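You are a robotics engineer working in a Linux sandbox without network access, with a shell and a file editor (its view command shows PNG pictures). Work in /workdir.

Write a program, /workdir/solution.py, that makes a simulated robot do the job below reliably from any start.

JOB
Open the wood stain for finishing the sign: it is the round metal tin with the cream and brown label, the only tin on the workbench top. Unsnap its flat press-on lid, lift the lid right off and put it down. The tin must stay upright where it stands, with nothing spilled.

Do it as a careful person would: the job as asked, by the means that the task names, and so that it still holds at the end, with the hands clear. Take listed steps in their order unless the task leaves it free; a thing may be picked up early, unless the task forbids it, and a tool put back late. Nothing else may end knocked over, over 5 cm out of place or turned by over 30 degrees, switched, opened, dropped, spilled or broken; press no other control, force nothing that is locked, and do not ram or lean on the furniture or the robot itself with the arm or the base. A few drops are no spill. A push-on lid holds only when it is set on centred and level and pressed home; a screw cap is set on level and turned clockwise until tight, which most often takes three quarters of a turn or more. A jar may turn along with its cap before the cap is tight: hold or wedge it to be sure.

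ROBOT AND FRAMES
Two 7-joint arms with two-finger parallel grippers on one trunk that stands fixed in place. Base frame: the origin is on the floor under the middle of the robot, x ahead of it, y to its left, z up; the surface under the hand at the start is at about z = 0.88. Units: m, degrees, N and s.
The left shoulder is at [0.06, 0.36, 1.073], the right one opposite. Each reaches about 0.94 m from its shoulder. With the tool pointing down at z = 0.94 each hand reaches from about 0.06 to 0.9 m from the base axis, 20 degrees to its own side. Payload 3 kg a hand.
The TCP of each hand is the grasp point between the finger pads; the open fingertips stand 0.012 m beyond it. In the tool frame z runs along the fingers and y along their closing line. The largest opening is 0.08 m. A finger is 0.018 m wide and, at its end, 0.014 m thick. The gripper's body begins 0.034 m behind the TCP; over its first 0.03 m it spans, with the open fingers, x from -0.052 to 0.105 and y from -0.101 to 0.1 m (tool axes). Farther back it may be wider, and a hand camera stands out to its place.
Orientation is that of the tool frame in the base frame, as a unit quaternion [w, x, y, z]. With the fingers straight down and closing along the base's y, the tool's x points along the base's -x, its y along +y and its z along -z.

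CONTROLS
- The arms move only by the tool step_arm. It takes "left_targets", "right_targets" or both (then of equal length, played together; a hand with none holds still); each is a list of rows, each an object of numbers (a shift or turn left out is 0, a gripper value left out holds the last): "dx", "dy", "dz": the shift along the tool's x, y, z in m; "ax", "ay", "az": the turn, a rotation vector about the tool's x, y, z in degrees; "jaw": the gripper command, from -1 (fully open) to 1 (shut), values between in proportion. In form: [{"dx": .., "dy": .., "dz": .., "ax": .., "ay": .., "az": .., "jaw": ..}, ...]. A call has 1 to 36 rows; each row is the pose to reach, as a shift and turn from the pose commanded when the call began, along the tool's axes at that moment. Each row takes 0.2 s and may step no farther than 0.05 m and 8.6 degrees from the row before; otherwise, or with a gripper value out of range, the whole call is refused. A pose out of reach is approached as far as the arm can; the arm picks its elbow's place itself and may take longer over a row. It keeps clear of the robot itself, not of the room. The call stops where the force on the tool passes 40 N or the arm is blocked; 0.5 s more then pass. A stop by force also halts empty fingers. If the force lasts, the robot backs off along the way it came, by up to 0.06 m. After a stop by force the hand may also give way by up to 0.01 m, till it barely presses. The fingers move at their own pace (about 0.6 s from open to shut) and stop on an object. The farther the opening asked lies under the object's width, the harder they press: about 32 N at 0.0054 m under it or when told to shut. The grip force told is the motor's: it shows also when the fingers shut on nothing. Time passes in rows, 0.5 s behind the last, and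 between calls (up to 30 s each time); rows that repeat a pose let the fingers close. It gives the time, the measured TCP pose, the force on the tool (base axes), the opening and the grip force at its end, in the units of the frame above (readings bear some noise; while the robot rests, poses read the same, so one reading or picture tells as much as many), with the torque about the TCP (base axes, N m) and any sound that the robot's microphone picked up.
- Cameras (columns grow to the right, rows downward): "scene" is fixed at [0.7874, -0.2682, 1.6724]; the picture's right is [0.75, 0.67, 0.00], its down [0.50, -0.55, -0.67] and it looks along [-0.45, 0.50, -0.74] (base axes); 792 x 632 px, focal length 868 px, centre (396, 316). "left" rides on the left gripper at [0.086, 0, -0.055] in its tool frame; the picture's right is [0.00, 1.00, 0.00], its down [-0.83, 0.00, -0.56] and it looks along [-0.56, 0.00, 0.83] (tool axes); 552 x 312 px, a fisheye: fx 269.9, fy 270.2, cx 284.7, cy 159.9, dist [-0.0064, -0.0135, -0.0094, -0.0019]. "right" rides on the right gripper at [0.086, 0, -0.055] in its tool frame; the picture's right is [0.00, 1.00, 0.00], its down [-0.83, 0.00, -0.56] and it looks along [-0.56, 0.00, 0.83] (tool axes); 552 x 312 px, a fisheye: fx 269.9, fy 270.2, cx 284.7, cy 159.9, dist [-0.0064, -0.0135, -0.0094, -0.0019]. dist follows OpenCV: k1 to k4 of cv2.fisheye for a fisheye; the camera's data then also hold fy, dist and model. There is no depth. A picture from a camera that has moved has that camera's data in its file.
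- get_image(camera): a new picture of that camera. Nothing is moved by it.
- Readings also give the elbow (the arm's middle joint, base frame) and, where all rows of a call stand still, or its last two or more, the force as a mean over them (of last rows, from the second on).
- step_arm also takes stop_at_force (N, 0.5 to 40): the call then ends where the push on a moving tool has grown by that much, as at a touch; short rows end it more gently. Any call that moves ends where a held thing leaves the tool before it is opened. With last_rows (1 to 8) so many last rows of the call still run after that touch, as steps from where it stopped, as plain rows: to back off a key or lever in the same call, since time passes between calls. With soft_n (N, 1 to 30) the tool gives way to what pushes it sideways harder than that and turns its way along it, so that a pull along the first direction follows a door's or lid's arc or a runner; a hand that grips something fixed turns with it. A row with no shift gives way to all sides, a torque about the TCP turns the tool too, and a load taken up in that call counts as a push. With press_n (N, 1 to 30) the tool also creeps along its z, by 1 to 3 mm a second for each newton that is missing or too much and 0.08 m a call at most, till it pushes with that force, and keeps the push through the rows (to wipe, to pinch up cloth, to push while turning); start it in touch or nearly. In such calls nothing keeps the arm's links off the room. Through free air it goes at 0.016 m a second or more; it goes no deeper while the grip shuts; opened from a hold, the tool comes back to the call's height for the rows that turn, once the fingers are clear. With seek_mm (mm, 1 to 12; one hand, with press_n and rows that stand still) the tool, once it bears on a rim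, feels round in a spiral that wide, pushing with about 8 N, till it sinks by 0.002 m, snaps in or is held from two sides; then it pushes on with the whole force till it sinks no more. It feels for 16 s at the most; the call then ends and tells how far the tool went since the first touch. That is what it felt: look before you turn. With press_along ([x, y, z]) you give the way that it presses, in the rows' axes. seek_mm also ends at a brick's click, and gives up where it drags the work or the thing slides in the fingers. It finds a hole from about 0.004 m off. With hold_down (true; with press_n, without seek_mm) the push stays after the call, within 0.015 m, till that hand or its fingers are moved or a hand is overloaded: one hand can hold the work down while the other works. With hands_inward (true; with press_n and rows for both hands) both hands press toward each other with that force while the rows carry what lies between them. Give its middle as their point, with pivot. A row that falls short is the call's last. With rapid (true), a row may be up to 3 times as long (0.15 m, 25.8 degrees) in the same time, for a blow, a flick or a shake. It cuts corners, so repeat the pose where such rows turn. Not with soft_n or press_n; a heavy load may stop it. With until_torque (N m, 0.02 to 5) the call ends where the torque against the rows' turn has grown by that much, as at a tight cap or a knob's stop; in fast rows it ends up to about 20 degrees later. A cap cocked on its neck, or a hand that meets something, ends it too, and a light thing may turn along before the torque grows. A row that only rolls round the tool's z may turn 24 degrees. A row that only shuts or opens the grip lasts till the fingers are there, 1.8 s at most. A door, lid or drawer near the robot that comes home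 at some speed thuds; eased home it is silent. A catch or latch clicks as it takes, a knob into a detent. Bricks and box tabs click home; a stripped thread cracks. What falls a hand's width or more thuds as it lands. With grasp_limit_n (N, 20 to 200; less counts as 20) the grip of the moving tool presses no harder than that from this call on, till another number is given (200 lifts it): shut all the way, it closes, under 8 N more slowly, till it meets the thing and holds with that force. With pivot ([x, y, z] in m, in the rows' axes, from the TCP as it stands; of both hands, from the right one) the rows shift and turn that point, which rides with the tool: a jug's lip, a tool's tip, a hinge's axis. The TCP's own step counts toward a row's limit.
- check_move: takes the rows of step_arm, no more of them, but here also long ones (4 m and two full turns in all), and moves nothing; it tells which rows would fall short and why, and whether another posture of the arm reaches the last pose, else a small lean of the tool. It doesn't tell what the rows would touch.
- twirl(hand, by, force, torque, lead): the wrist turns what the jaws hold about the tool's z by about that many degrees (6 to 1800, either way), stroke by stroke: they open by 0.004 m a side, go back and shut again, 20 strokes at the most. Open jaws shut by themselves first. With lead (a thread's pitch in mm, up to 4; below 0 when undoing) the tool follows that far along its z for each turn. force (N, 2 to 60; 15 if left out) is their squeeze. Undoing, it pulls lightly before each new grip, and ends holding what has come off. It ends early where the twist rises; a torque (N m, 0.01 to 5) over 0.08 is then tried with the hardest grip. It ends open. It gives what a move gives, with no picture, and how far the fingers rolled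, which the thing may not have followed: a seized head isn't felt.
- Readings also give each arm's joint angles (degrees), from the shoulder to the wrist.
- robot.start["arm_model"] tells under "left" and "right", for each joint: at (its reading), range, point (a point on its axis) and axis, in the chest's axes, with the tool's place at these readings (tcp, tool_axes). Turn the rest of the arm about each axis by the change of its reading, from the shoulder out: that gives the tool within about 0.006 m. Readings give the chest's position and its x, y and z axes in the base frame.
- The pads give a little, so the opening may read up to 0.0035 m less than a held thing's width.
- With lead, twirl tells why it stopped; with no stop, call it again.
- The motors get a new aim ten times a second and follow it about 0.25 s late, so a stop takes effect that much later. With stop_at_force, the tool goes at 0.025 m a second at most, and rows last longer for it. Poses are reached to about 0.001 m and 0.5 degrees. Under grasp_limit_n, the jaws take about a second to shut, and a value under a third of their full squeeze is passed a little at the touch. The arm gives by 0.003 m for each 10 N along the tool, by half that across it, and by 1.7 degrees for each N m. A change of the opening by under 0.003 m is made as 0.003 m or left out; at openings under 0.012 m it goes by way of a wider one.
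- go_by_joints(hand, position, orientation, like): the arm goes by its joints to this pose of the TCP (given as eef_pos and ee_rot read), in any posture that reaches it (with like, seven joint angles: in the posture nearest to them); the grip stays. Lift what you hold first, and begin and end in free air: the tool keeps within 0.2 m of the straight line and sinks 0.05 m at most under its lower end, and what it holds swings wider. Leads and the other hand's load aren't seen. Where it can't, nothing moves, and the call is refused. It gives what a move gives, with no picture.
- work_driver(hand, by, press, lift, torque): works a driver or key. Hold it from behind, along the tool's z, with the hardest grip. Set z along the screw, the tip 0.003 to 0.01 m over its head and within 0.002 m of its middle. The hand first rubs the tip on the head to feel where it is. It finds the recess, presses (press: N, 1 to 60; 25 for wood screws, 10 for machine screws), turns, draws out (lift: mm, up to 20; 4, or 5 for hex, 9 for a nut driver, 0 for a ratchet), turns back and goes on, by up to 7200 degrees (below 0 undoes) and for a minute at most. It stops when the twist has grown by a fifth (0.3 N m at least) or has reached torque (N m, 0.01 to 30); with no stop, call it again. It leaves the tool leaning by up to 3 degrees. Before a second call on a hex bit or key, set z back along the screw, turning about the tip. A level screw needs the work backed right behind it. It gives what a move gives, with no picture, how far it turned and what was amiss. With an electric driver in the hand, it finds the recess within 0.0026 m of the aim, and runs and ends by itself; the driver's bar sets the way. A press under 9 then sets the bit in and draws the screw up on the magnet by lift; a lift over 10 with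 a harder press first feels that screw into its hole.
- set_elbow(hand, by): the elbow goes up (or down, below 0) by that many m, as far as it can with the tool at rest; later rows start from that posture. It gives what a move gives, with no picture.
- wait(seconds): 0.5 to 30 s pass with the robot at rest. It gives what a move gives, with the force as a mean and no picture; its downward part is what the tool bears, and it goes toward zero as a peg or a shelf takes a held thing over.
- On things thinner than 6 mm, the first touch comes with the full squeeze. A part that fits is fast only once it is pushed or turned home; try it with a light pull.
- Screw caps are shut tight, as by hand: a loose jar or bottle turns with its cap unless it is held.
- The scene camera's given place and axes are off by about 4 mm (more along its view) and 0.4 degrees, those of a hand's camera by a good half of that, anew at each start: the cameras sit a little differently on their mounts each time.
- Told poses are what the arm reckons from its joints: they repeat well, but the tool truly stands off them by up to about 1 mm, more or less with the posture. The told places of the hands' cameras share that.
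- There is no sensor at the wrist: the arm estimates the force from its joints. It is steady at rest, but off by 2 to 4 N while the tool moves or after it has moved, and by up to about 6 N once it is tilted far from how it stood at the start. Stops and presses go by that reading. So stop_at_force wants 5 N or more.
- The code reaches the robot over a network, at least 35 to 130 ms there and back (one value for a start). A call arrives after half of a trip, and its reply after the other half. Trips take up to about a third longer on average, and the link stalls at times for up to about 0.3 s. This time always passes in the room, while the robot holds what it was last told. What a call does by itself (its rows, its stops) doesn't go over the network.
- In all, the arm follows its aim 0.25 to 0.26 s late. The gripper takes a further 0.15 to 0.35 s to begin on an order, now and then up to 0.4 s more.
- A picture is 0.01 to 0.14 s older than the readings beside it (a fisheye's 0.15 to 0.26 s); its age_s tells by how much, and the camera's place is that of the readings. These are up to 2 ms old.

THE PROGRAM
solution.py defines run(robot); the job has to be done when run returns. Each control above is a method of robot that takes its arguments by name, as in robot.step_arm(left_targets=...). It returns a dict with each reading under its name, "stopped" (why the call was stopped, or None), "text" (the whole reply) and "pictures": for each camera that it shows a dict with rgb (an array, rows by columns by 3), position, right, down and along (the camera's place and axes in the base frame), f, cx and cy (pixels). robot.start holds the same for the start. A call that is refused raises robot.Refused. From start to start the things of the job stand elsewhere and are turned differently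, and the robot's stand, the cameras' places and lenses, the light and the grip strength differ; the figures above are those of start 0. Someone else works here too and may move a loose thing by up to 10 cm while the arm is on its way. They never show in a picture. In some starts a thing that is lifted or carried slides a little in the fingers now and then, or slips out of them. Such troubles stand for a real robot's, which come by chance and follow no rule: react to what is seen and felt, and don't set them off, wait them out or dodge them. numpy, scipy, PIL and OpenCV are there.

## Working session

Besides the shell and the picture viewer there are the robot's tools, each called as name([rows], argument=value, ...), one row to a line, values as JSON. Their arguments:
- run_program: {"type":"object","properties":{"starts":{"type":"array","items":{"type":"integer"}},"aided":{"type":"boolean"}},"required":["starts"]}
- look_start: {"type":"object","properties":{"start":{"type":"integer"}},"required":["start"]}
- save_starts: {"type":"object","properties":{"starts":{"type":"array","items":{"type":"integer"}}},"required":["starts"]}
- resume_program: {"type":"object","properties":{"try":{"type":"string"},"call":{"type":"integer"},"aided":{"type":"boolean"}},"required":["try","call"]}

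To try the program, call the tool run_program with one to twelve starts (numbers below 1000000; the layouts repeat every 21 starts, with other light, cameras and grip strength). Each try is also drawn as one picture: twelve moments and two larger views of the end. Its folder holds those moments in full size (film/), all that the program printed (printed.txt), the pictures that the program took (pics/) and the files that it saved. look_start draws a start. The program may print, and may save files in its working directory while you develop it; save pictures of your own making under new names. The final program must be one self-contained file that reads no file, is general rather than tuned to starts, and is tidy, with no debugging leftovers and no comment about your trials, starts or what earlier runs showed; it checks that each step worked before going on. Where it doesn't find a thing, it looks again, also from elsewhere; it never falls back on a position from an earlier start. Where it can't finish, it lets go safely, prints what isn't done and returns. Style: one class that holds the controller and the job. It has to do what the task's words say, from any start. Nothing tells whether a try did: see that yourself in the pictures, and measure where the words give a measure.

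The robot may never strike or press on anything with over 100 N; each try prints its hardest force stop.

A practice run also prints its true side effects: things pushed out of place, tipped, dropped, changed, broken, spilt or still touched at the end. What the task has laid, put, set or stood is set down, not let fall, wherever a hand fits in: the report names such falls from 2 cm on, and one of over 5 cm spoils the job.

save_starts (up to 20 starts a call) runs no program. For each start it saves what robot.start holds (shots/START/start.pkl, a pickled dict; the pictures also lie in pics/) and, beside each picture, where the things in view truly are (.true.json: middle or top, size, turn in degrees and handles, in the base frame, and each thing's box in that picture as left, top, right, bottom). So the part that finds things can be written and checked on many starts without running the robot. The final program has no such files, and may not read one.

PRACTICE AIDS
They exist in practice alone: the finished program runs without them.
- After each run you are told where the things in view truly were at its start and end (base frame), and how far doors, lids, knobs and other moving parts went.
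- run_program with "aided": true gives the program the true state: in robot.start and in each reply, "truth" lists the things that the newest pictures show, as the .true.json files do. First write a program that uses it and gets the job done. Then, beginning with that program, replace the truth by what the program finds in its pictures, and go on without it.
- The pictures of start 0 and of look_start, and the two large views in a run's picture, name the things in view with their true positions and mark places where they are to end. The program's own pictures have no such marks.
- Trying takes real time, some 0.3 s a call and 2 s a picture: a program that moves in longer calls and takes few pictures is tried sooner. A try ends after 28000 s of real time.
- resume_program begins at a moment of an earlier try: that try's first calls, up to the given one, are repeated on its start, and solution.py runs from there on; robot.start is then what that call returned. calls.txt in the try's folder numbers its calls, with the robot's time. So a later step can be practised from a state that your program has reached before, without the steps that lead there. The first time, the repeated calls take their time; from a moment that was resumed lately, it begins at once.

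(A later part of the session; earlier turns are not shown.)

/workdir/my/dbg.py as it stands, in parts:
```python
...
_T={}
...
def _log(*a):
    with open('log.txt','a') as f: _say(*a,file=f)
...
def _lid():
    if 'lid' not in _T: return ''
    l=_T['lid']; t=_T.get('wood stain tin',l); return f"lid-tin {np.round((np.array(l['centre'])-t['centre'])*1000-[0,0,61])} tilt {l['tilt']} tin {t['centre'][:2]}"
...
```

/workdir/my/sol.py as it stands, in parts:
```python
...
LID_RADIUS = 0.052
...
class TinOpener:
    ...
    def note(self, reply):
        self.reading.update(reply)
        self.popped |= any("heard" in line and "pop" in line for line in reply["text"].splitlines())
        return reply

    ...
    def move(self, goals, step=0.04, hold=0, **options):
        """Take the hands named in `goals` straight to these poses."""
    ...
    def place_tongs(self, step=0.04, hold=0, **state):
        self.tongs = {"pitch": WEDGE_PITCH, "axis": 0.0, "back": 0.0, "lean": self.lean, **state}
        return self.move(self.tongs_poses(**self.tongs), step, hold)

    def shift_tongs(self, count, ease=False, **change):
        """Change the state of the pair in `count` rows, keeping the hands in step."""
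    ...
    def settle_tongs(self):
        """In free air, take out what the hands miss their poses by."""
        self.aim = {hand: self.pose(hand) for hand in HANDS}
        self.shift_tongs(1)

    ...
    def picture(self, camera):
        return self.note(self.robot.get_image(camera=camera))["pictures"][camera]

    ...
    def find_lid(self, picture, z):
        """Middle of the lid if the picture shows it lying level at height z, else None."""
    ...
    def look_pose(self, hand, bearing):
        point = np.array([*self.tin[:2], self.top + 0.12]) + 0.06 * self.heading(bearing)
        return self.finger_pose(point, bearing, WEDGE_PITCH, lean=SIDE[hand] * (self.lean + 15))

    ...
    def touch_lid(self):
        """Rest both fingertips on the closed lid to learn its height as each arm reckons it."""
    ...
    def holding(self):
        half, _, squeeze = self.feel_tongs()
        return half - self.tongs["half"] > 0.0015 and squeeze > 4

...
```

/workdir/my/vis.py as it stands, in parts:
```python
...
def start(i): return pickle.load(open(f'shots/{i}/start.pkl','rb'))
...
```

```bash
cd /workdir && cat my/dbg.py; cat my/k.sh; ls my; ls runs | tail -30; cat my/reach.py
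```

```text
# ---- practice instrumentation
np.set_printoptions(precision=1, suppress=True, linewidth=200)
_T={}
_say=print
def _log(*a):
    with open('log.txt','a') as f: _say(*a,file=f)
def _wrap(name,after):
    f=getattr(TinOpener,name)
    def g(self,*a,**k):
        r=f(self,*a,**k); after(self,r,a,k); return r
    setattr(TinOpener,name,g)
def _note(s,r,a,k):
    t=r.get('truth') or []
    if isinstance(t,dict): t=t.get('things',[])
    for x in t: _T[x['name']]=x
    if r.get('stopped'): _log('STOP',r['stopped'][:80])
_wrap('note',_note)
def _err(p): return (np.array(p[:2])-_T['lid']['centre'][:2])*1000 if 'lid' in _T and p is not None else None
def _lid():
    if 'lid' not in _T: return ''
    l=_T['lid']; t=_T.get('wood stain tin',l); return f"lid-tin {np.round((np.array(l['centre'])-t['centre'])*1000-[0,0,61])} tilt {l['tilt']} tin {t['centre'][:2]}"
_wrap('calibrate_sight',lambda s,r,a,k:_log('K cal err',_err(s.tin),'bias',s.sight_error[:2]*1000))
_wrap('locate_lid',lambda s,r,a,k:_log('K loc err',_err(r),_lid()))
_wrap('touch_lid',lambda s,r,a,k:_log('K touch',r,'top %.1f dz %.1f'%(s.top*1000,s.z_error['left']*1000)))
_wrap('tin_is_open',lambda s,r,a,k:_log('open',r,np.array(s.open_look)*[100,1]))
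_wrap('prise',lambda s,r,a,k:_log('K prise',r,'popped',s.popped,_lid()))
def _st(s,r,a,k):
    h,z,H=s.feel_tongs(); _log('  cmd h%.1f z%.1f | h%.1f z%s H%.0f %s'%(s.tongs['half']*1000,(s.tongs['z']-s.top)*1000,h*1000,(z-s.top)*1000,H,'P' if s.popped else ''))
_wrap('shift_tongs',_st)
def _spots(s,r,a,k):
    _log('K spot',len(r),np.array(r[0])*[1000,1000,1] if r else None)
    bare,tall=s.overlook_maps; v=np.zeros(bare.shape+(3,),np.uint8); v[bare]=200; v[tall]=(0,0,255)
    if r: cv2.circle(v,tuple(int(q) for q in ((np.array(r[0][:2])-PLAN[0,0])/CELL)[::-1]),21,(0,160,0),1)
    cv2.imwrite('map.png',v[::-1,::-1])
_wrap('choose_spots',_spots)
_wrap('choose_lean',lambda s,r,a,k:s.lean and _log('K lean',s.lean))
#!/bin/bash
# key lines of the last batch
n=${2:-$(ls runs | sort | tail -1 | cut -d_ -f1)}
for d in $(ls -d runs/${n}_* | sort -V); do echo -n "${d#runs/}: "; grep -h -E "${1:-^K|STOP}" $(find $d -name log.txt) | sed 's/^K //' | tr '\n' ';'; echo; done
a.png
b.png
crop.py
crop2.py
dbg.py
det.py
det2.py
e1.py
e10.py
e11.py
e12.py
e13.py
e14.py
e15.py
e16.py
e17.py
e18.py
e19.py
e2.py
e20.py
e21.py
e22.py
e23.py
e24.py
e3.py
e4.py
e5.py
e6.py
e7.py
e8.py
e9.py
grid.py
k.sh
lib.py
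maps.py
o1.py
p.sh
reach.py
res.sh
sheet.py
sol.py
spot.py
spot2.py
spot3.py
spot4.py
spot5.py
spot6.py
vis.py
021_start17
022_start0
022_start17
022_start4
023_start0
023_start17
023_start4
024_start17
024_start38
024_start4
025_start17
025_start38
025_start4
026_start0
026_start17
026_start4
027_start6
027_start8
028_start42
028_start43
028_start44
028_start45
028_start46
028_start47
028_start49
028_start51
028_start52
028_start53
029_start17
029_start38
import sys; sys.path.insert(0,'my')
from lib import *
def wd(p,R,sg):
    zt=R[:,2]; v=np.array([0.06,0.36*sg,1.073])-(p-0.2104*zt); ax=v@zt
    return np.hypot(ax,np.linalg.norm(v-ax*zt)-0.088)
def lean(c,h,P,phi,off,dist=0.042,z=0.997,toe=0):
    sg=1 if h=='left' else -1
    pt=np.array([c[0],c[1]+sg*dist,z]); p,R=fpose(pt,sg*(90+toe),P)
    ex=R[:,1]*np.sign(R[0,1]); p=p-ex*off
    Q=Rot.from_rotvec(R[:,0]*np.radians(phi)).as_matrix()
    if (Q@R)[0,2]<R[0,2]: Q=Q.T
    return pt+Q@(p-pt),Q@R
if __name__=='__main__':
  c=(0.866,0.011)
  print('single finger ok',[round(wd(*lean(c,h,56,0,0.0455,0.04),s),4) for h,s in(('left',1),('right',-1))])
  print('toe 16',[round(wd(*pairpose(h,0.866,0.011,0.997,0.045,58,toe=16),s),4) for h,s in(('left',1),('right',-1))])
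  for P in (58,52,46,40):
    print(P,[round(wd(*lean(c,'right',P,phi,0),-1),3) for phi in (0,4,6,8,10,12,14,16,20)])
```

```bash
cd /workdir && cat runs/029_start17/log.txt 2>/dev/null || find runs/029_start17 -name log.txt; echo; cat $(find runs/029_start38 -name log.txt) | head -90; cat my/lib.py; cat my/e23.py
```

```text
K lean 14
K cal err [ 0.1 -0.4] bias [-3.2  4.7]
  cmd h31.0 z13.0 | h31.5 z[13.  13.6] H-0 
  cmd h31.0 z13.0 | h30.3 z[13.  12.4] H1 
  cmd h31.0 z7.0 | h30.5 z[11.5 10.1] H0 
  cmd h50.0 z50.0 | h50.1 z[50.6 49.5] H-1 
K touch True top 1002.8 dz 0.7
K spot 1369 [ 555. -210.  -30.]
K loc err [-1.8  4.9] lid-tin [0. 0. 0.] tilt 0 tin [0.866, 0.011]
  cmd h58.0 z-2.7 | h57.9 z[-2.5 -3.5] H-0 
  cmd h58.0 z-2.7 | h57.9 z[-2.5 -2.1] H-1 
  cmd h49.5 z-2.7 | h52.4 z[-2.7 -1.4] H5 
  cmd h49.5 z-5.0 | h52.5 z[-2.7 -1.4] H5 
  cmd h47.0 z-4.7 | h52.1 z[-2.7 -1.4] H8 
  cmd h46.0 z-4.0 | h52.0 z[-2.8 -1.4] H10 
  cmd h44.0 z-4.0 | h51.8 z[-2.7 -1.3] H13 
  cmd h42.0 z-4.0 | h51.7 z[-2.8 -1.3] H15 
  cmd h40.0 z-4.0 | h51.4 z[-2.7 -1.2] H18 
  cmd h38.0 z-4.0 | h51.3 z[-2.7 -1.4] H21 
  cmd h36.0 z-4.0 | h51.1 z[-2.7 -1.3] H23 
  cmd h34.0 z-4.0 | h51.0 z[-2.6 -1.1] H27 
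  cmd h38.0 z-2.0 | h50.9 z[-2.7 -1.2] H20 
  cmd h60.0 z-2.0 | h59.7 z[-1.8 -1.4] H-1 
  cmd h72.0 z60.0 | h71.9 z[60.  60.1] H-0 
K prise False popped False lid-tin [0. 0. 0.] tilt 0 tin [0.866, 0.017]
K loc err [-0.9  4.5] lid-tin [0. 0. 0.] tilt 0 tin [0.866, 0.017]
  cmd h58.0 z-2.7 | h57.5 z[-2.2 -2.5] H1 
  cmd h58.0 z-2.7 | h58.0 z[-3.1 -2.1] H1 
  cmd h49.5 z-2.7 | h52.8 z[-2.9 -1.6] H6 
  cmd h49.5 z-5.0 | h52.6 z[-3.  -1.6] H6 
  cmd h47.0 z-4.7 | h52.3 z[-4.4 -1.8] H9 
  cmd h46.0 z-4.0 | h52.2 z[-3.9 -1.7] H11 
  cmd h44.0 z-4.0 | h51.9 z[-3.8 -1.7] H13 
  cmd h42.0 z-4.0 | h51.8 z[-3.5 -1.6] H16 
  cmd h40.0 z-4.0 | h51.6 z[-3.7 -1.7] H19 
  cmd h38.0 z-4.0 | h51.5 z[-3.7 -1.7] H21 
  cmd h36.0 z-4.0 | h51.6 z[-3.6 -1.4] H24 
  cmd h34.0 z-4.0 | h51.5 z[-3.6 -1.5] H27 
  cmd h38.0 z-2.0 | h51.5 z[-3.1 -1.5] H22 
  cmd h60.0 z-2.0 | h60.3 z[-1.8 -1.4] H-0 
  cmd h72.0 z60.0 | h72.4 z[59.2 60.6] H-1 
K prise False popped False lid-tin [0. 0. 0.] tilt 0 tin [0.867, 0.023]
K loc err [-1.8  4.9] lid-tin [0. 0. 0.] tilt 0 tin [0.867, 0.023]
  cmd h58.0 z-2.7 | h58.6 z[-3.  -2.7] H1 
  cmd h58.0 z-2.7 | h57.9 z[-2.9 -2.2] H0 
  cmd h49.5 z-2.7 | h52.6 z[-3.  -1.9] H5 
  cmd h49.5 z-5.0 | h52.6 z[-3.1 -1.9] H5 
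  cmd h47.0 z-4.7 | h52.2 z[-4.1 -1.8] H9 
  cmd h46.0 z-4.0 | h52.2 z[-3.8 -1.8] H10 
  cmd h44.0 z-4.0 | h52.1 z[-3.6 -1.8] H13 
  cmd h42.0 z-4.0 | h52.0 z[-3.5 -1.7] H16 
  cmd h40.0 z-4.0 | h51.7 z[-2.9 -1.7] H19 
  cmd h38.0 z-4.0 | h51.7 z[-3.  -1.7] H21 
  cmd h36.0 z-4.0 | h51.5 z[-3.1 -1.7] H24 
  cmd h34.0 z-4.0 | h51.4 z[-3.1 -1.7] H27 
  cmd h38.0 z-2.0 | h51.4 z[-3.  -1.7] H22 
  cmd h60.0 z-2.0 | h59.6 z[-1.7 -1.4] H-1 
  cmd h72.0 z60.0 | h71.6 z[60.2 60.6] H0 
K prise False popped False lid-tin [0. 0. 0.] tilt 0 tin [0.867, 0.029]
K loc err [-1.1  4.1] lid-tin [0. 0. 0.] tilt 0 tin [0.867, 0.029]
  cmd h58.0 z-2.7 | h57.9 z[-2.3 -2.3] H0 
  cmd h58.0 z-2.7 | h57.9 z[-2.3 -2. ] H-0 
  cmd h49.5 z-2.7 | h52.8 z[-2.2 -1.4] H5 
  cmd h49.5 z-5.0 | h52.8 z[-2.3 -1.4] H5 
  cmd h47.0 z-4.7 | h52.1 z[-2.5 -1.5] H9 
  cmd h46.0 z-4.0 | h52.0 z[-2.5 -1.5] H10 
  cmd h44.0 z-4.0 | h51.8 z[-2.5 -1.4] H14 
  cmd h42.0 z-4.0 | h51.6 z[-2.5 -1.4] H16 
  cmd h40.0 z-4.0 | h51.3 z[-2.6 -1.5] H19 
  cmd h38.0 z-4.0 | h51.2 z[-2.7 -1.4] H21 
  cmd h36.0 z-4.0 | h51.0 z[-2.7 -1.4] H24 
  cmd h34.0 z-4.0 | h48.9 z[ 0.6 -1. ] H24 
  cmd h38.0 z-2.0 | h48.1 z[ 1.4 -0. ] H17 
  cmd h60.0 z-2.0 | h59.9 z[-2.2 -1.2] H-1 
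  cmd h72.0 z60.0 | h72.3 z[60.4 60.8] H-2 
K prise False popped False lid-tin [0. 0. 0.] tilt 0 tin [0.867, 0.035]

K lean 14
K cal err [ 0.2 -0.4] bias [-0.7  7.5]
  cmd h31.0 z13.0 | h31.2 z[13.2 12.7] H-0 
  cmd h31.0 z13.0 | h30.7 z[12.8 12.7] H-0 
  cmd h31.0 z7.0 | h30.3 z[10.1 11. ] H0 
  cmd h50.0 z50.0 | h49.7 z[49.7 50.2] H-0 
K touch True top 1002.5 dz -0.4
K spot 1213 [ 570. -195.    0.]
K loc err [0.1 1. ] lid-tin [0. 0. 0.] tilt 0 tin [0.866, 0.011]
  cmd h58.0 z-2.7 | h57.9 z[-3.2 -2.6] H1 
  cmd h58.0 z-2.7 | h58.0 z[-2.2 -2.5] H-0 
  cmd h49.5 z-2.7 | h53.5 z[-2.  -2.6] H7 
  cmd h49.5 z-5.0 | h53.5 z[-2.1 -3.1] H7 
  cmd h47.0 z-4.7 | h53.3 z[-2.4 -3.2] H10 
  cmd h46.0 z-4.0 | h53.2 z[-2.2 -3.1] H11 
  cmd h44.0 z-4.0 | h53.0 z[-2.2 -2.6] H14 
  cmd h42.0 z-4.0 | h52.9 z[-2.1 -2.3] H18 
  cmd h40.0 z-4.0 | h52.9 z[-2.1 -2.3] H21 
  cmd h38.0 z-4.0 | h52.8 z[-2.  -2.3] H24 
  cmd h36.0 z-4.0 | h52.7 z[-2.  -2.5] H27 
  cmd h34.0 z-4.0 | h52.9 z[-1.7 -2.6] H30 
  cmd h38.0 z-2.0 | h52.9 z[-1.5 -2.5] H24 
  cmd h60.0 z-2.0 | h59.7 z[-1.8 -1.9] H0 
  cmd h72.0 z60.0 | h71.7 z[60.3 60. ] H-0 
K prise False popped False lid-tin [0. 0. 0.] tilt 0 tin [0.868, 0.012]
K loc err [0.2 0.9] lid-tin [0. 0. 0.] tilt 0 tin [0.868, 0.012]
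  cmd h58.0 z-2.7 | h58.0 z[-2.  -2.6] H0 
  cmd h58.0 z-2.7 | h58.1 z[-3.1 -2.6] H1 
  cmd h49.5 z-2.7 | h53.5 z[-2.2 -2.5] H7 
  cmd h49.5 z-5.0 | h53.5 z[-2.1 -2.4] H7 
  cmd h47.0 z-4.7 | h53.3 z[-2.6 -2.9] H11 
  cmd h46.0 z-4.0 | h53.2 z[-2.3 -2.7] H13 
  cmd h44.0 z-4.0 | h53.0 z[-2.6 -2.6] H15 
  cmd h42.0 z-4.0 | h53.1 z[-2.2 -2.2] H18 
  cmd h40.0 z-4.0 | h53.0 z[-2.2 -2.3] H21 
  cmd h38.0 z-4.0 | h53.0 z[-2.1 -2.3] H24 
  cmd h36.0 z-4.0 | h52.7 z[-2.2 -2.5] H27 
  cmd h34.0 z-4.0 | h52.8 z[-2.3 -2.2] H31 
  cmd h38.0 z-2.0 | h52.8 z[-2.2 -2.2] H25 
  cmd h60.0 z-2.0 | h59.9 z[-2.2 -1.7] H0 
  cmd h72.0 z60.0 | h71.7 z[60.1 59.8] H0 
K prise False popped False lid-tin [0. 0. 0.] tilt 0 tin [0.871, 0.013]
K loc err [-0.9  0.7] lid-tin [0. 0. 0.] tilt 0 tin [0.871, 0.013]
  cmd h58.0 z-2.7 | h57.7 z[-2.3 -2.1] H-0 
  cmd h58.0 z-2.7 | h58.2 z[-3.  -2.9] H-0 
  cmd h49.5 z-2.7 | h53.7 z[-3.  -2.3] H8 
  cmd h49.5 z-5.0 | h53.8 z[-3.  -3.7] H8 
  cmd h47.0 z-4.7 | h53.6 z[-3.  -3.7] H11 
  cmd h46.0 z-4.0 | h53.4 z[-3.8 -2.9] H13 
  cmd h44.0 z-4.0 | h53.3 z[-3.8 -2.9] H15 
  cmd h42.0 z-4.0 | h53.2 z[-3.7 -2.6] H18 
  cmd h40.0 z-4.0 | h50.5 z[-3.5 -0.2] H17 P
  cmd h38.0 z-4.0 | h50.3 z[-3.6 -0.3] H18 P
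  cmd h36.0 z-4.0 | h50.1 z[-3.2  0.2] H22 P
  cmd h34.0 z-4.0 | h50.0 z[-3.2  0.3] H24 P
  cmd h38.0 z-2.0 | h49.9 z[-3.4  1.2] H19 P
  cmd h60.0 z-2.0 | h60.2 z[-1.7 -2.4] H-0 P
  cmd h72.0 z60.0 | h72.4 z[60.2 59.5] H0 P
K prise False popped True lid-tin [-5.  3.  0.] tilt 0 tin [0.874, 0.011]
K loc err [-0.6  1.4] lid-tin [-5.  3.  0.] tilt 0 tin [0.874, 0.011]
  cmd h59.6 z-2.7 | h59.6 z[-2.5 -2.9] H-1 P
  cmd h59.6 z-2.7 | h59.9 z[-2.9 -2.6] H-0 P
  cmd h49.5 z-2.7 | h53.6 z[-2.8 -2.2] H7 P
  cmd h49.5 z-5.0 | h51.7 z[-4.5 -2.4] H4 P
  cmd h47.0 z-4.7 | h51.3 z[-4.2 -2.2] H7 P
  cmd h46.0 z-4.0 | h51.2 z[-4.1 -1.8] H9 P
  cmd h44.0 z-4.0 | h50.7 z[-3.8 -1.4] H12 P
  cmd h42.0 z-4.0 | h50.5 z[-3.9 -1.4] H15 P
  cmd h40.0 z-4.0 | h50.4 z[-3.9 -1.4] H18 P
  cmd h38.0 z-4.0 | h50.1 z[-3.6 -1.1] H20 P
  cmd h36.0 z-4.0 | h49.9 z[-3.6 -1. ] H23 P
  cmd h34.0 z-4.0 | h49.7 z[-3.8 -0.8] H27 P
  cmd h38.0 z-2.0 | h49.8 z[-2.5 -0. ] H20 P
  cmd h60.0 z-2.0 | h60.5 z[-1.6 -2.2] H-0 P
  cmd h72.0 z60.0 | h72.3 z[60.1 59.9] H-0 P
K prise False popped True lid-tin [-9.  5.  0.] tilt 0 tin [0.876, 0.011]
import numpy as np, cv2, json
from scipy.spatial.transform import Rotation as Rot
np.set_printoptions(precision=4, suppress=True, linewidth=200)
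def q2R(q): return Rot.from_quat([q[1],q[2],q[3],q[0]]).as_matrix()
def R2q(R):
    q=Rot.from_matrix(R).as_quat(); return [float(q[3]),float(q[0]),float(q[1]),float(q[2])]
def unit(v): v=np.array(v,float); return v/np.linalg.norm(v)
def frame(z,x):
    z=unit(z); x=np.array(x,float); x=unit(x-z*(x@z)); return np.column_stack([x,np.cross(z,x),z])
class Dev:
    def __init__(s,robot):
        s.r=robot; s.last=dict(robot.start); s.cmd={}; s.truth={}
        s.sync('left'); s.sync('right'); s.note(robot.start)
    def note(s,o):
        for k,v in o.items():
            s.last[k]=v
        t=o.get('truth')
        if t:
            if isinstance(t,dict): t=t.get('things',t)
            for a in t: s.truth[a['name']]=a
    def pose(s,h): return np.array(s.last[h+'_eef_pos'],float), q2R(s.last[h+'_ee_rot'])
    def sync(s,h): s.cmd[h]=s.pose(h)
    def rows(s,h,path,jaw=None):
        p0,R0=s.cmd[h]; out=[]
        for i,(p,R) in enumerate(path):
            d=R0.T@(p-p0); a=Rot.from_matrix(R0.T@R).as_rotvec(degrees=True)
            row=dict(dx=d[0],dy=d[1],dz=d[2],ax=a[0],ay=a[1],az=a[2])
            j=jaw[i] if isinstance(jaw,(list,np.ndarray)) else jaw
            if j is not None: row['jaw']=j
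            out.append({k:float(v) for k,v in row.items()})
        return out
    def move(s,left=None,right=None,jaw=None,step=0.04,turn=7.5,n=None,hold=0,say=None,**kw):
        goals={h:g for h,g in (('left',left),('right',right)) if g is not None}
        N=1
        for h,(p,R) in goals.items():
            p0,R0=s.cmd[h]
            N=max(N,int(np.ceil(np.linalg.norm(p-p0)/step)),int(np.ceil(np.degrees(Rot.from_matrix(R0.T@R).magnitude())/turn)))
        if n: N=max(N,n)
        paths={}
        for h,(p,R) in goals.items():
            p0,R0=s.cmd[h]; rv=Rot.from_matrix(R0.T@R).as_rotvec()
            paths[h]=[(p0+(np.array(p)-p0)*t,R0@Rot.from_rotvec(rv*t).as_matrix()) for t in list(np.arange(1,N+1)/N)+[1.0]*hold]
        for k in range(0,N+hold,36):
            args={h+'_targets':s.rows(h,paths[h][k:k+36],jaw.get(h) if isinstance(jaw,dict) else jaw) for h in goals}
            o=s.r.step_arm(**args,**kw); s.note(o)
            for h in goals:
                if o['stopped'] or 'press_n' in kw or 'soft_n' in kw: s.sync(h)
                else: s.cmd[h]=paths[h][k:k+36][-1]
            if o['stopped']: print('STOP',o['stopped']); break
        if say: s.show(say)
        return o
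    def show(s,tag,full=False):
        L=s.last
        print(f"[{tag}] t={L['time']}",' | '.join(f"{h[0]} p={np.array(L[h+'_eef_pos'])} F={np.array(L[h+'_ft_force'])} g={L[h+'_finger_gap']} gf={L[h+'_grip_force']}" for h in ('left','right')))
        extra=[l for l in L['text'].split('\n') if not l.startswith(('time','left_','right_','chest'))]
        if extra: print('     ',extra)
        if full: print(L['text'])
    def pic(s,c):
        o=s.r.get_image(camera=c); s.note(o); return o['pictures'][c]
    def tr(s):
        for n in ('wood stain tin','lid'):
            a=s.truth.get(n)
            if a: print('    truth',n,a['centre'],'yaw',a['yaw'],'tilt',a['tilt'],a['foot_top_z'])
    def short(s,tag):
        L=s.last
        t=f"[{tag}] "
        for h in ('left','right'):
            p=np.array(L[h+'_eef_pos']); e=(p-s.cmd[h][0])*1000
            t+=f"{h[0]} p={p} e={np.round(e,1)} F={np.array(L[h+'_ft_force'])} g={L[h+'_finger_gap']} | "
        extra=[l for l in L['text'].split('\n') if not l.startswith(('time','left','right','chest'))]
        print(t,extra if extra else '')
def side(c,h,pitch,dist,z,yaw=0):
    """tip-face centre at horizontal distance dist from c, height z"""
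    s=1 if h=='left' else -1
    a=np.radians(pitch); b=np.radians(yaw)
    u=s*np.array([-np.sin(b),np.cos(b),0])
    zt=-u*np.cos(a)+np.array([0,0,-np.sin(a)])
    tip=np.array([c[0],c[1],z])+u*dist
    return tip-0.012*zt, frame(zt,[0,0,1])
def wedge(c,h,pitch,dist,z,yaw=0,flip=True):
    """inner upper fingertip corner at horizontal distance dist from c, height z"""
    s=1 if h=='left' else -1
    a=np.radians(pitch); b=np.radians(yaw)
    u=s*np.array([-np.sin(b),np.cos(b),0])
    zt=-u*np.cos(a)+np.array([0,0,-np.sin(a)])
    up=-u*np.sin(a)+np.array([0,0,np.cos(a)])
    tip=np.array([c[0],c[1],z])+u*dist
    return tip-0.012*zt-0.0085*up, frame(zt,-up if flip else up)
def corner(d,h,c,flip=True):
    p,R=d.pose(h); q=p+R@np.array([-0.0085 if flip else 0.0085,0,0.012])
    return q
def wshow(d,c,tag,flip=True):
    t=f'[{tag}] '
    for h in ('left','right'):
        q=corner(d,h,c,flip); t+=f"{h[0]} x={(q[0]-c[0])*1000:.1f} r={abs(q[1]-c[1])*1000:.1f} z={q[2]*1000:.1f} F={d.last[h+'_ft_force']} | "
    t+=f"half={(corner(d,'left',c,flip)[1]-corner(d,'right',c,flip)[1])*500:.2f}"
    print(t,[l for l in d.last['text'].split('\n') if not l.startswith(('time','left','right','chest'))] or '')
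def wedge2(c,h,P,dist,z,yaw=0,flip=False,roll=0):
    p,R=wedge(c,h,P,dist,z,yaw,flip)
    s=1 if h=='left' else -1; b=np.radians(yaw)
    u=s*np.array([-np.sin(b),np.cos(b),0]); tip=np.array([c[0],c[1],z])+u*dist
    Q=Rot.from_rotvec(u*np.radians(roll)).as_matrix()
    return tip+Q@(p-tip), Q@R
def rel(d):
    a=d.truth['wood stain tin']; l=d.truth['lid']
    return f"tin {a['centre']} t{a['tilt']} lid rel {np.round((np.array(l['centre'])-a['centre'])*1000-[0,0,61])} tilt {l['tilt']}"
def pairpose(h,x,y,z,dist,P,s=0.0,axis=0.0,toe=0.0):
    sg=1 if h=='left' else -1
    a=np.radians(P); b=np.radians(axis); bb=b+sg*np.radians(toe)
    u0=sg*np.array([-np.sin(b),np.cos(b),0]); u=sg*np.array([-np.sin(bb),np.cos(bb),0])
    zt=-u*np.cos(a)+np.array([0,0,-np.sin(a)]); up=-u*np.sin(a)+np.array([0,0,np.cos(a)])
    pt=np.array([x,y,z])+u0*dist
    return pt+(s-0.012)*zt-0.0085*up, frame(zt,-up)
class Pair:
    def __init__(s,d,**st): s.d=d; s.st=dict(s=0.0,axis=0.0,toe=0.0,**st)
    def goto(s,jaw=None,**k):
        s.st.update(k); return s.d.move(left=pairpose('left',**s.st),right=pairpose('right',**s.st),jaw=jaw)
    def go(s,n=1,hold=1,kw={},**k):
        d=s.d; a=dict(s.st); s.st.update(k); b=s.st
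        ts=list(np.arange(1,n+1)/n)+[1.0]*hold
        for i in range(0,len(ts),36):
            paths={h:[pairpose(h,**{q:a[q]+(b[q]-a[q])*t for q in a}) for t in ts[i:i+36]] for h in ('left','right')}
            o=d.r.step_arm(**{h+'_targets':d.rows(h,paths[h]) for h in paths},**kw); d.note(o)
            for h in paths:
                if o['stopped']: d.sync(h)
                else: d.cmd[h]=paths[h][-1]
            if o['stopped']: print('STOP',o['stopped'][:60]); break
        return o
    def meas(s):
        b=np.radians(s.st['axis']); u=np.array([-np.sin(b),np.cos(b),0]); d=s.d
        q=[d.pose(h)[0]+d.pose(h)[1]@[-0.0085,0,0.012-s.st['s']] for h in ('left','right')]
        return (q[0]-q[1])@u/2,(np.array(d.last['left_ft_force'])-d.last['right_ft_force'])@u/2,q
    def say(s,t,pic=True):
        if pic: s.d.pic('left')
        h,H,q=s.meas(); l=s.d.truth['lid']; m=(q[0]+q[1])/2
        print(t,'half %.1f H %.0f dz %.1f lid'%(h*1000,H,(q[0]-q[1])[2]*1000),np.round((l['centre']-m)*1000),'tilt',l['tilt'],'z',l['centre'][2])
def hv(b): b=np.radians(b); return np.array([np.cos(b),np.sin(b),0.0])
def fpose(pt,bearing,P,s=0.0):
    u=hv(bearing); a=np.radians(P)
    zt=-u*np.cos(a)+np.array([0,0,-np.sin(a)]); up=-u*np.sin(a)+np.array([0,0,np.cos(a)])
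    return np.array(pt,float)+(s-0.012)*zt-0.0085*up, frame(zt,-up)
def Z(z): return np.array([0,0,z])
def run(robot):
    d=Dev(robot)
    c=np.array(d.truth['lid']['centre']); c[2]=0
    P=58; TP=15; TB=14; GAP=0.066; rb=np.sqrt(0.0525**2-(GAP/2)**2)
    bl=90+TP; br=-90-TB; n=hv(bl)
    def go(o,z,zb=0.990,**k): return d.move(left=fpose(c+n*(0.052-o)+Z(z),bl,P),right=fpose(c+hv(br)*rb+n*o+Z(zb),br,P),**k)
    def st(t,pic=True):
        if pic: d.pic('left')
        q=corner(d,'left',c)-c; print(t,'r %.1f z %.1f H %.0f'%(q@n*1000,q[2]*1000,np.array(d.last['left_ft_force'])@n),rel(d))
    d.move(left=fpose(c+hv(bl)*0.1+[-0.05,0,1.1],bl,P),right=fpose(c+hv(br)*0.1+[-0.05,0,1.1],br,P),jaw={'left':1,'right':1-GAP/0.04})
    d.move(left=fpose(c+n*0.065+Z(1.0),bl,P),right=fpose(c+hv(br)*(rb+0.015)+Z(0.99),br,P))
    d.move(left=fpose(c+n*0.057+Z(0.9983),bl,P),right=fpose(c+hv(br)*(rb+0.002)+Z(0.99),br,P),n=3,hold=2); st('free')
    go(0.0025,0.9983,n=6,hold=1); go(0.0025,0.996,n=2,hold=1); go(0.005,0.9963,n=2,hold=1); st('seat')
    for o in np.arange(0.006,0.0175,0.0015):
        r=go(o,0.997,hold=1)
        if r['stopped'] or 'pop' in r['text']: break
    st(('POP' if 'pop' in r['text'] else 'NOPOP')+' %.4f'%o)
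    if 'pop' not in r['text']: return
    d.move(left=fpose(c+n*0.06+Z(0.998),bl,P),right=fpose(c+hv(br)*(rb+0.01)+Z(0.99),br,P),n=12,hold=1); st('out')
    l=np.array(d.truth['lid']['centre']); l[2]=0; c=np.array(d.truth['wood stain tin']['centre']); c[2]=0
    d.move(left=fpose(c+n*0.06+Z(1.04),bl,P),right=fpose(c+hv(-90)*0.13+[-0.06,0,1.04],-90,P))
    bd=130; zl=1.0005+0.017*np.cos(np.radians(P)); off=-hv(bd)*0.017*np.sin(np.radians(P))
    d.move(left=fpose(l+off+Z(zl+0.01),bd,P),jaw=1)
    d.move(left=fpose(l+off+Z(zl+0.001),bd,P),n=3)
    goal=c+[-0.036,0,0]
    d.move(left=fpose(l+(goal-l)*0.15+off+Z(zl-0.0017),bd,P),n=3)
    d.move(left=fpose(goal+off+Z(zl-0.0017),bd,P),n=10,hold=1); print(d.last['left_ft_force']); st('drag')
    d.move(left=fpose(goal+off+Z(zl+0.02),bd,P),n=3); st('up')
    l=np.array(d.truth['lid']['centre'])
    p=Pair(d,x=l[0]-0.006,y=l[1],z=1.03,dist=0.07,P=56); p.st['toe']=4
    d.move(right=fpose(l*[1,1,0]+hv(-90)*0.13+[-0.02,0,1.03],-90,P),left=fpose(l*[1,1,0]+hv(90)*0.08+[-0.02,0,1.03],90,P),jaw=1)
    p.goto(); p.go(z=0.9945,dist=0.06,n=4,hold=2); wshow(d,l,'free')
    p.go(dist=0.050,n=5); p.say('under'); p.go(dist=0.044,z=1.0,n=4); p.say('ramp'); p.go(dist=0.037,z=1.002,n=3); p.say('sq')
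    p.go(z=1.04,x=l[0]-0.02,n=8); p.say('up')
```

View /workdir/runs/029_start17/film.png

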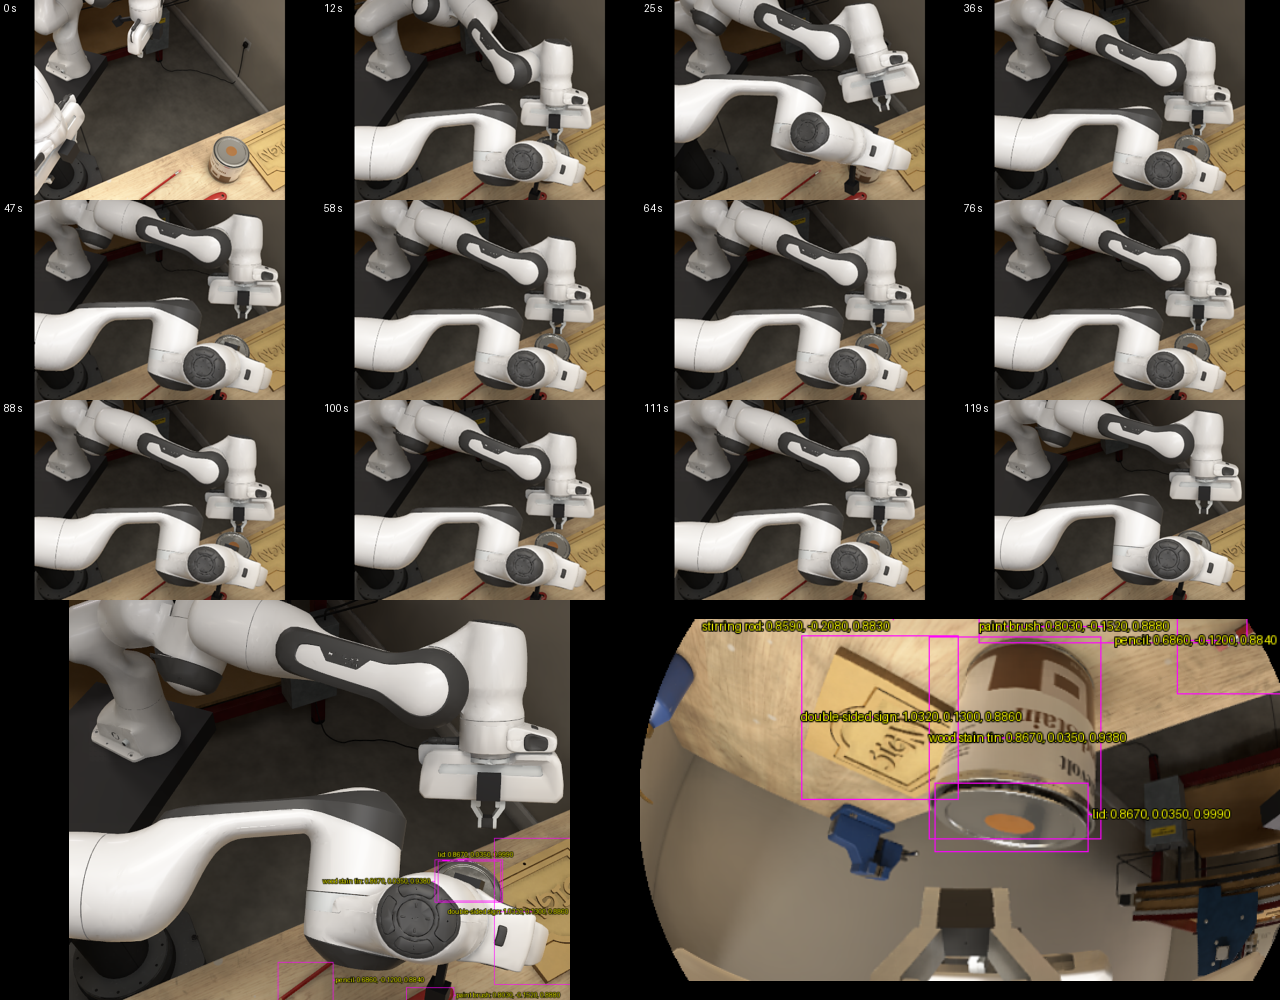

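```bash
cd /workdir && ls runs/029_start17 runs/029_start17/pics | head -60; python3 my/reach.py; cat $(find runs/028_start42 -name log.txt); cat runs/029_start17/pics/$(ls runs/029_start17/pics | grep json | sed -n 5p)
```

```text
runs/029_start17:
calls.txt
film
film.png
log.txt
map.png
pics
printed.txt
solution.py

runs/029_start17/pics:
000_left.json
000_left.png
000_right.json
000_right.png
000_scene.json
000_scene.png
006_left.json
006_left.png
009_left.json
009_left.png
018_left.json
018_left.png
019_right.json
019_right.png
021_left.json
021_left.png
022_right.json
022_right.png
025_left.json
025_left.png
047_left.json
047_left.png
069_left.json
069_left.png
091_left.json
091_left.png
single finger ok [np.float64(0.6998), np.float64(0.7051)]
toe 16 [np.float64(0.7135), np.float64(0.719)]
58 [np.float64(0.75), np.float64(0.736), np.float64(0.729), np.float64(0.722), np.float64(0.715), np.float64(0.709), np.float64(0.702), np.float64(0.696), np.float64(0.685)]
52 [np.float64(0.744), np.float64(0.73), np.float64(0.723), np.float64(0.716), np.float64(0.71), np.float64(0.703), np.float64(0.697), np.float64(0.691), np.float64(0.68)]
46 [np.float64(0.739), np.float64(0.725), np.float64(0.718), np.float64(0.711), np.float64(0.705), np.float64(0.699), np.float64(0.692), np.float64(0.687), np.float64(0.676)]
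40 [np.float64(0.735), np.float64(0.721), np.float64(0.714), np.float64(0.707), np.float64(0.701), np.float64(0.695), np.float64(0.689), np.float64(0.683), np.float64(0.672)]
K cal err [-1.7 -0.9] bias [ 1.9 -2.2]
  cmd h31.0 z13.0 | h30.8 z[13.  13.2] H-1 
  cmd h31.0 z13.0 | h30.8 z[13.3 13.2] H0 
  cmd h31.0 z7.0 | h30.8 z[10.2  9.5] H-0 
  cmd h50.0 z60.0 | h50.0 z[59.5 59.6] H-0 
K touch True top 1001.9 dz 0.4
K spot 2324 [ 545. -290.    0.]
K loc err [-1.2  1.2] lid-tin [0. 0. 0.] tilt 0 tin [0.541, 0.048]
  cmd h58.0 z-2.7 | h57.8 z[-2.5 -3.3] H0 
  cmd h58.0 z-2.7 | h57.8 z[-2.5 -1.9] H-0 
  cmd h49.5 z-2.7 | h51.3 z[-2.7 -2.1] H4 
  cmd h49.5 z-5.0 | h51.1 z[-4.2 -3.9] H4 
  cmd h47.0 z-4.7 | h51.0 z[-4.  -3.6] H10 
  cmd h46.0 z-4.0 | h51.0 z[-3.9 -3.7] H12 
  cmd h44.0 z-4.0 | h50.8 z[-4.1 -3.7] H16 
  cmd h42.0 z-4.0 | h45.6 z[-0.7 -0.6] H9 P
  cmd h38.0 z-2.0 | h43.6 z[0.5 1. ] H14 P
  cmd h38.0 z50.0 | h43.4 z[51.1 50.5] H14 P
open True [38.  30.4]
K prise True popped True lid-tin [ 0.  1. 67.] tilt 4 tin [0.541, 0.05]
  cmd h46.4 z63.4 | h51.4 z[63.9 63.1] H14 P
  cmd h46.4 z63.4 | h51.6 z[64.4 65.3] H14 P
  cmd h46.4 z-81.3 | h51.3 z[-82.  -79.4] H13 P
  cmd h46.4 z-91.3 | h51.5 z[-91.5 -89.5] H12 P
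  cmd h46.4 z-100.3 | h51.4 z[-100.9  -99. ] H14 P
  cmd h51.0 z-101.8 | h51.4 z[-101.  -100.5] H2 P
  cmd h58.0 z-101.8 | h58.0 z[-101.2 -100.9] H-1 P
  cmd h63.0 z-98.3 | h63.2 z[-97.4 -97.3] H-1 P
  cmd h63.0 z63.4 | h63.3 z[64.1 65.1] H0 P
{"position": [0.8321, 0.1738, 1.1207], "right": [0.8742, 0.2596, 0.4103], "down": [-0.2689, -0.4447, 0.8543], "along": [0.4043, -0.8572, -0.319], "f": 269.9, "cx": 284.7, "cy": 159.9, "fy": 270.2, "dist": [-0.0064, -0.0135, -0.0094, -0.0019], "model": "fisheye", "age_s": 0.22}
```

```bash
cd /workdir && cat > my/t1.py <<'E'
import sys,json; sys.path.insert(0,'my')
import numpy as np, cv2
from PIL import Image
from sol import *
class R: start={'left_ee_rot':[0,0,1,0],'right_ee_rot':[0,0,1,0],'left_eef_pos':[0,0,0],'right_eef_pos':[0,0,0]}
T=TinOpener(R)
def load(f):
    p=json.load(open(f+'.json')); p['rgb']=np.array(Image.open(f+'.png').convert('RGB')); return p
if __name__=='__main__':
  for run in ('029_start17','029_start38'):
    for n in ('006','009','025'):
        p=load(f'runs/{run}/pics/{n}_left')
        print(run,n,p['position'],p['along'],[np.round(T.find_lid(p,z)[:2]*1000,1) for z in (1.001,1.0028)])
E
python3 my/t1.py; cat my/grid.py; python3 my/grid.py 1 2 runs/029_start17/pics/009_left.png runs/029_start17/pics/025_left.png runs/029_start17/pics/018_left.png runs/029_start17/pics/022_right.png
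```

```text
029_start17 006 [0.7127, 0.0879, 1.1213] [0.9167, -0.2417, -0.3183] [array([860.4,  11.1]), array([858.2,  12.3])]
029_start17 009 [0.8321, 0.1738, 1.1207] [0.4043, -0.8572, -0.319] [array([862.9,  15.3]), array([862.4,  17.7])]
029_start17 025 [0.8325, 0.1813, 1.1216] [0.4012, -0.8618, -0.3105] [array([861.5,  18.2]), array([861. ,  20.6])]
029_start38 006 [0.7154, 0.0884, 1.1209] [0.917, -0.2459, -0.3141] [array([860. ,  14.9]), array([857.8,  16. ])]
029_start38 009 [0.8343, 0.1736, 1.1206] [0.4044, -0.859, -0.3138] [array([865.5,  18.1]), array([865. ,  20.5])]
029_start38 025 [0.8343, 0.1815, 1.1217] [0.401, -0.8598, -0.3159] [array([865.8,  17.4]), array([865.3,  19.9])]
import sys,cv2,numpy as np
# usage: grid.py scale cols files...
s=float(sys.argv[1]); cols=int(sys.argv[2]); ims=[cv2.imread(f) for f in sys.argv[3:]]
ims=[cv2.resize(i,None,fx=s,fy=s,interpolation=cv2.INTER_CUBIC if s>1 else cv2.INTER_AREA) for i in ims]
H=max(i.shape[0] for i in ims); W=max(i.shape[1] for i in ims)
ims=[cv2.copyMakeBorder(i,0,H-i.shape[0],0,W-i.shape[1],0) for i in ims]
for i,f in zip(ims,sys.argv[3:]): cv2.putText(i,f.split('/')[-1] if 'runs' not in f else f.split('/')[1][4:]+' '+f.split('/')[-1],(4,14),0,0.45,(0,0,255),1)
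while len(ims)%cols: ims.append(np.zeros_like(ims[0]))
cv2.imwrite('my/a.png',np.vstack([np.hstack(ims[k:k+cols]) for k in range(0,len(ims),cols)]))
```

View /workdir/my/a.png

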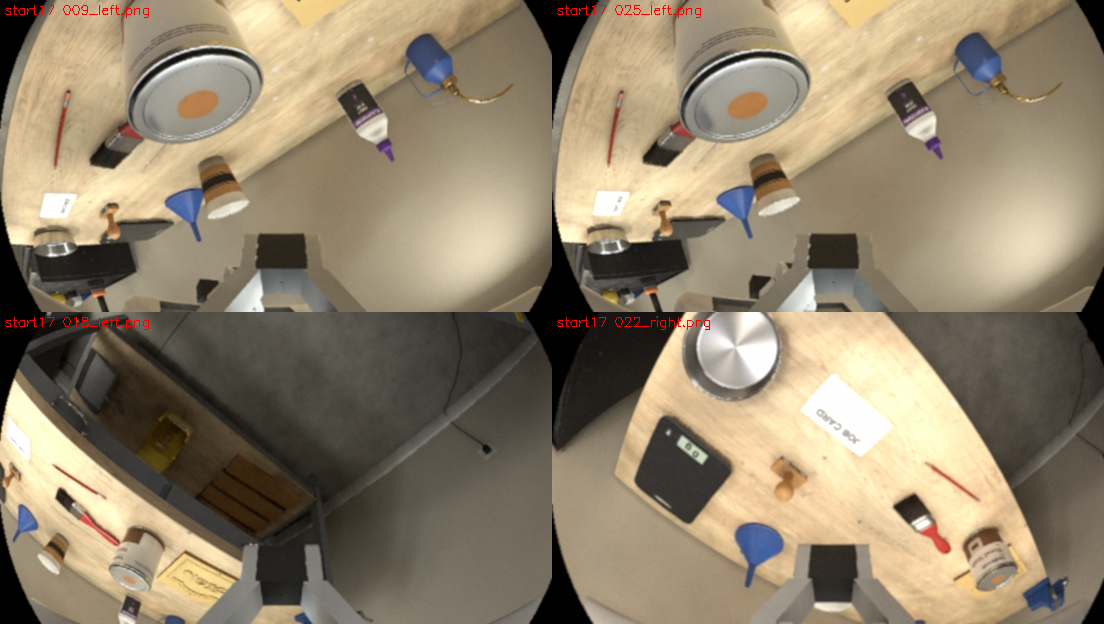

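```bash
cd /workdir && cat > my/f1.py <<'E'

def run(robot):
    import random
    s=TinOpener(robot); s.note(robot.start)
    rnd=random.Random(int(robot.start['pictures']['scene']['rgb'].astype(int).sum()))
    lean=rnd.choice([11.5,14]); ahead=rnd.choice([0.002,0.007,0.012]); deep=rnd.choice([0.007,0.009])
    s.lean=lean; s.tin=np.array(_T['lid']['centre']); s.tin[2]=s.top
    s.move({'left':s.look_pose('left',90),'right':s.look_pose('right',-90)})
    s.touch_lid(); top=s.top
    _log('K par',lean,ahead,deep)
    def F(): _log('     F',s.reading['left_ft_force'],s.reading['right_ft_force'])
    s.place_tongs(x=s.tin[0]+ahead,y=s.tin[1],z=top+0.02,half=0.068)
    s.shift_tongs(4,z=top-0.0027,half=0.058); s.settle_tongs(); F()
    s.shift_tongs(6,half=0.0505); F()
    for z in np.arange(0.005,deep+1e-4,0.002): s.shift_tongs(2,z=top-z); F()
    s.shift_tongs(2,z=top-deep+0.001,half=0.047); F()
    for o in np.arange(0.006,0.0185,0.002):
        went=s.shift_tongs(1,z=top-0.005,half=LID_RADIUS-o)
        if not went or s.popped: break
    s.picture('left'); _log('K pop',s.popped,'o %.0f'%(o*1000),_lid())
    if not s.popped: return
    s.shift_tongs(2,z=top-0.002,half=LID_RADIUS-0.014)
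    s.shift_tongs(10,ease=True,z=top+0.05,x=s.tongs['x']-0.014)
    s.picture('left'); _log('K up',s.holding(),_lid())
E
cat my/sol.py my/dbg.py my/f1.py > solution.py
```

```text
(no output)
```

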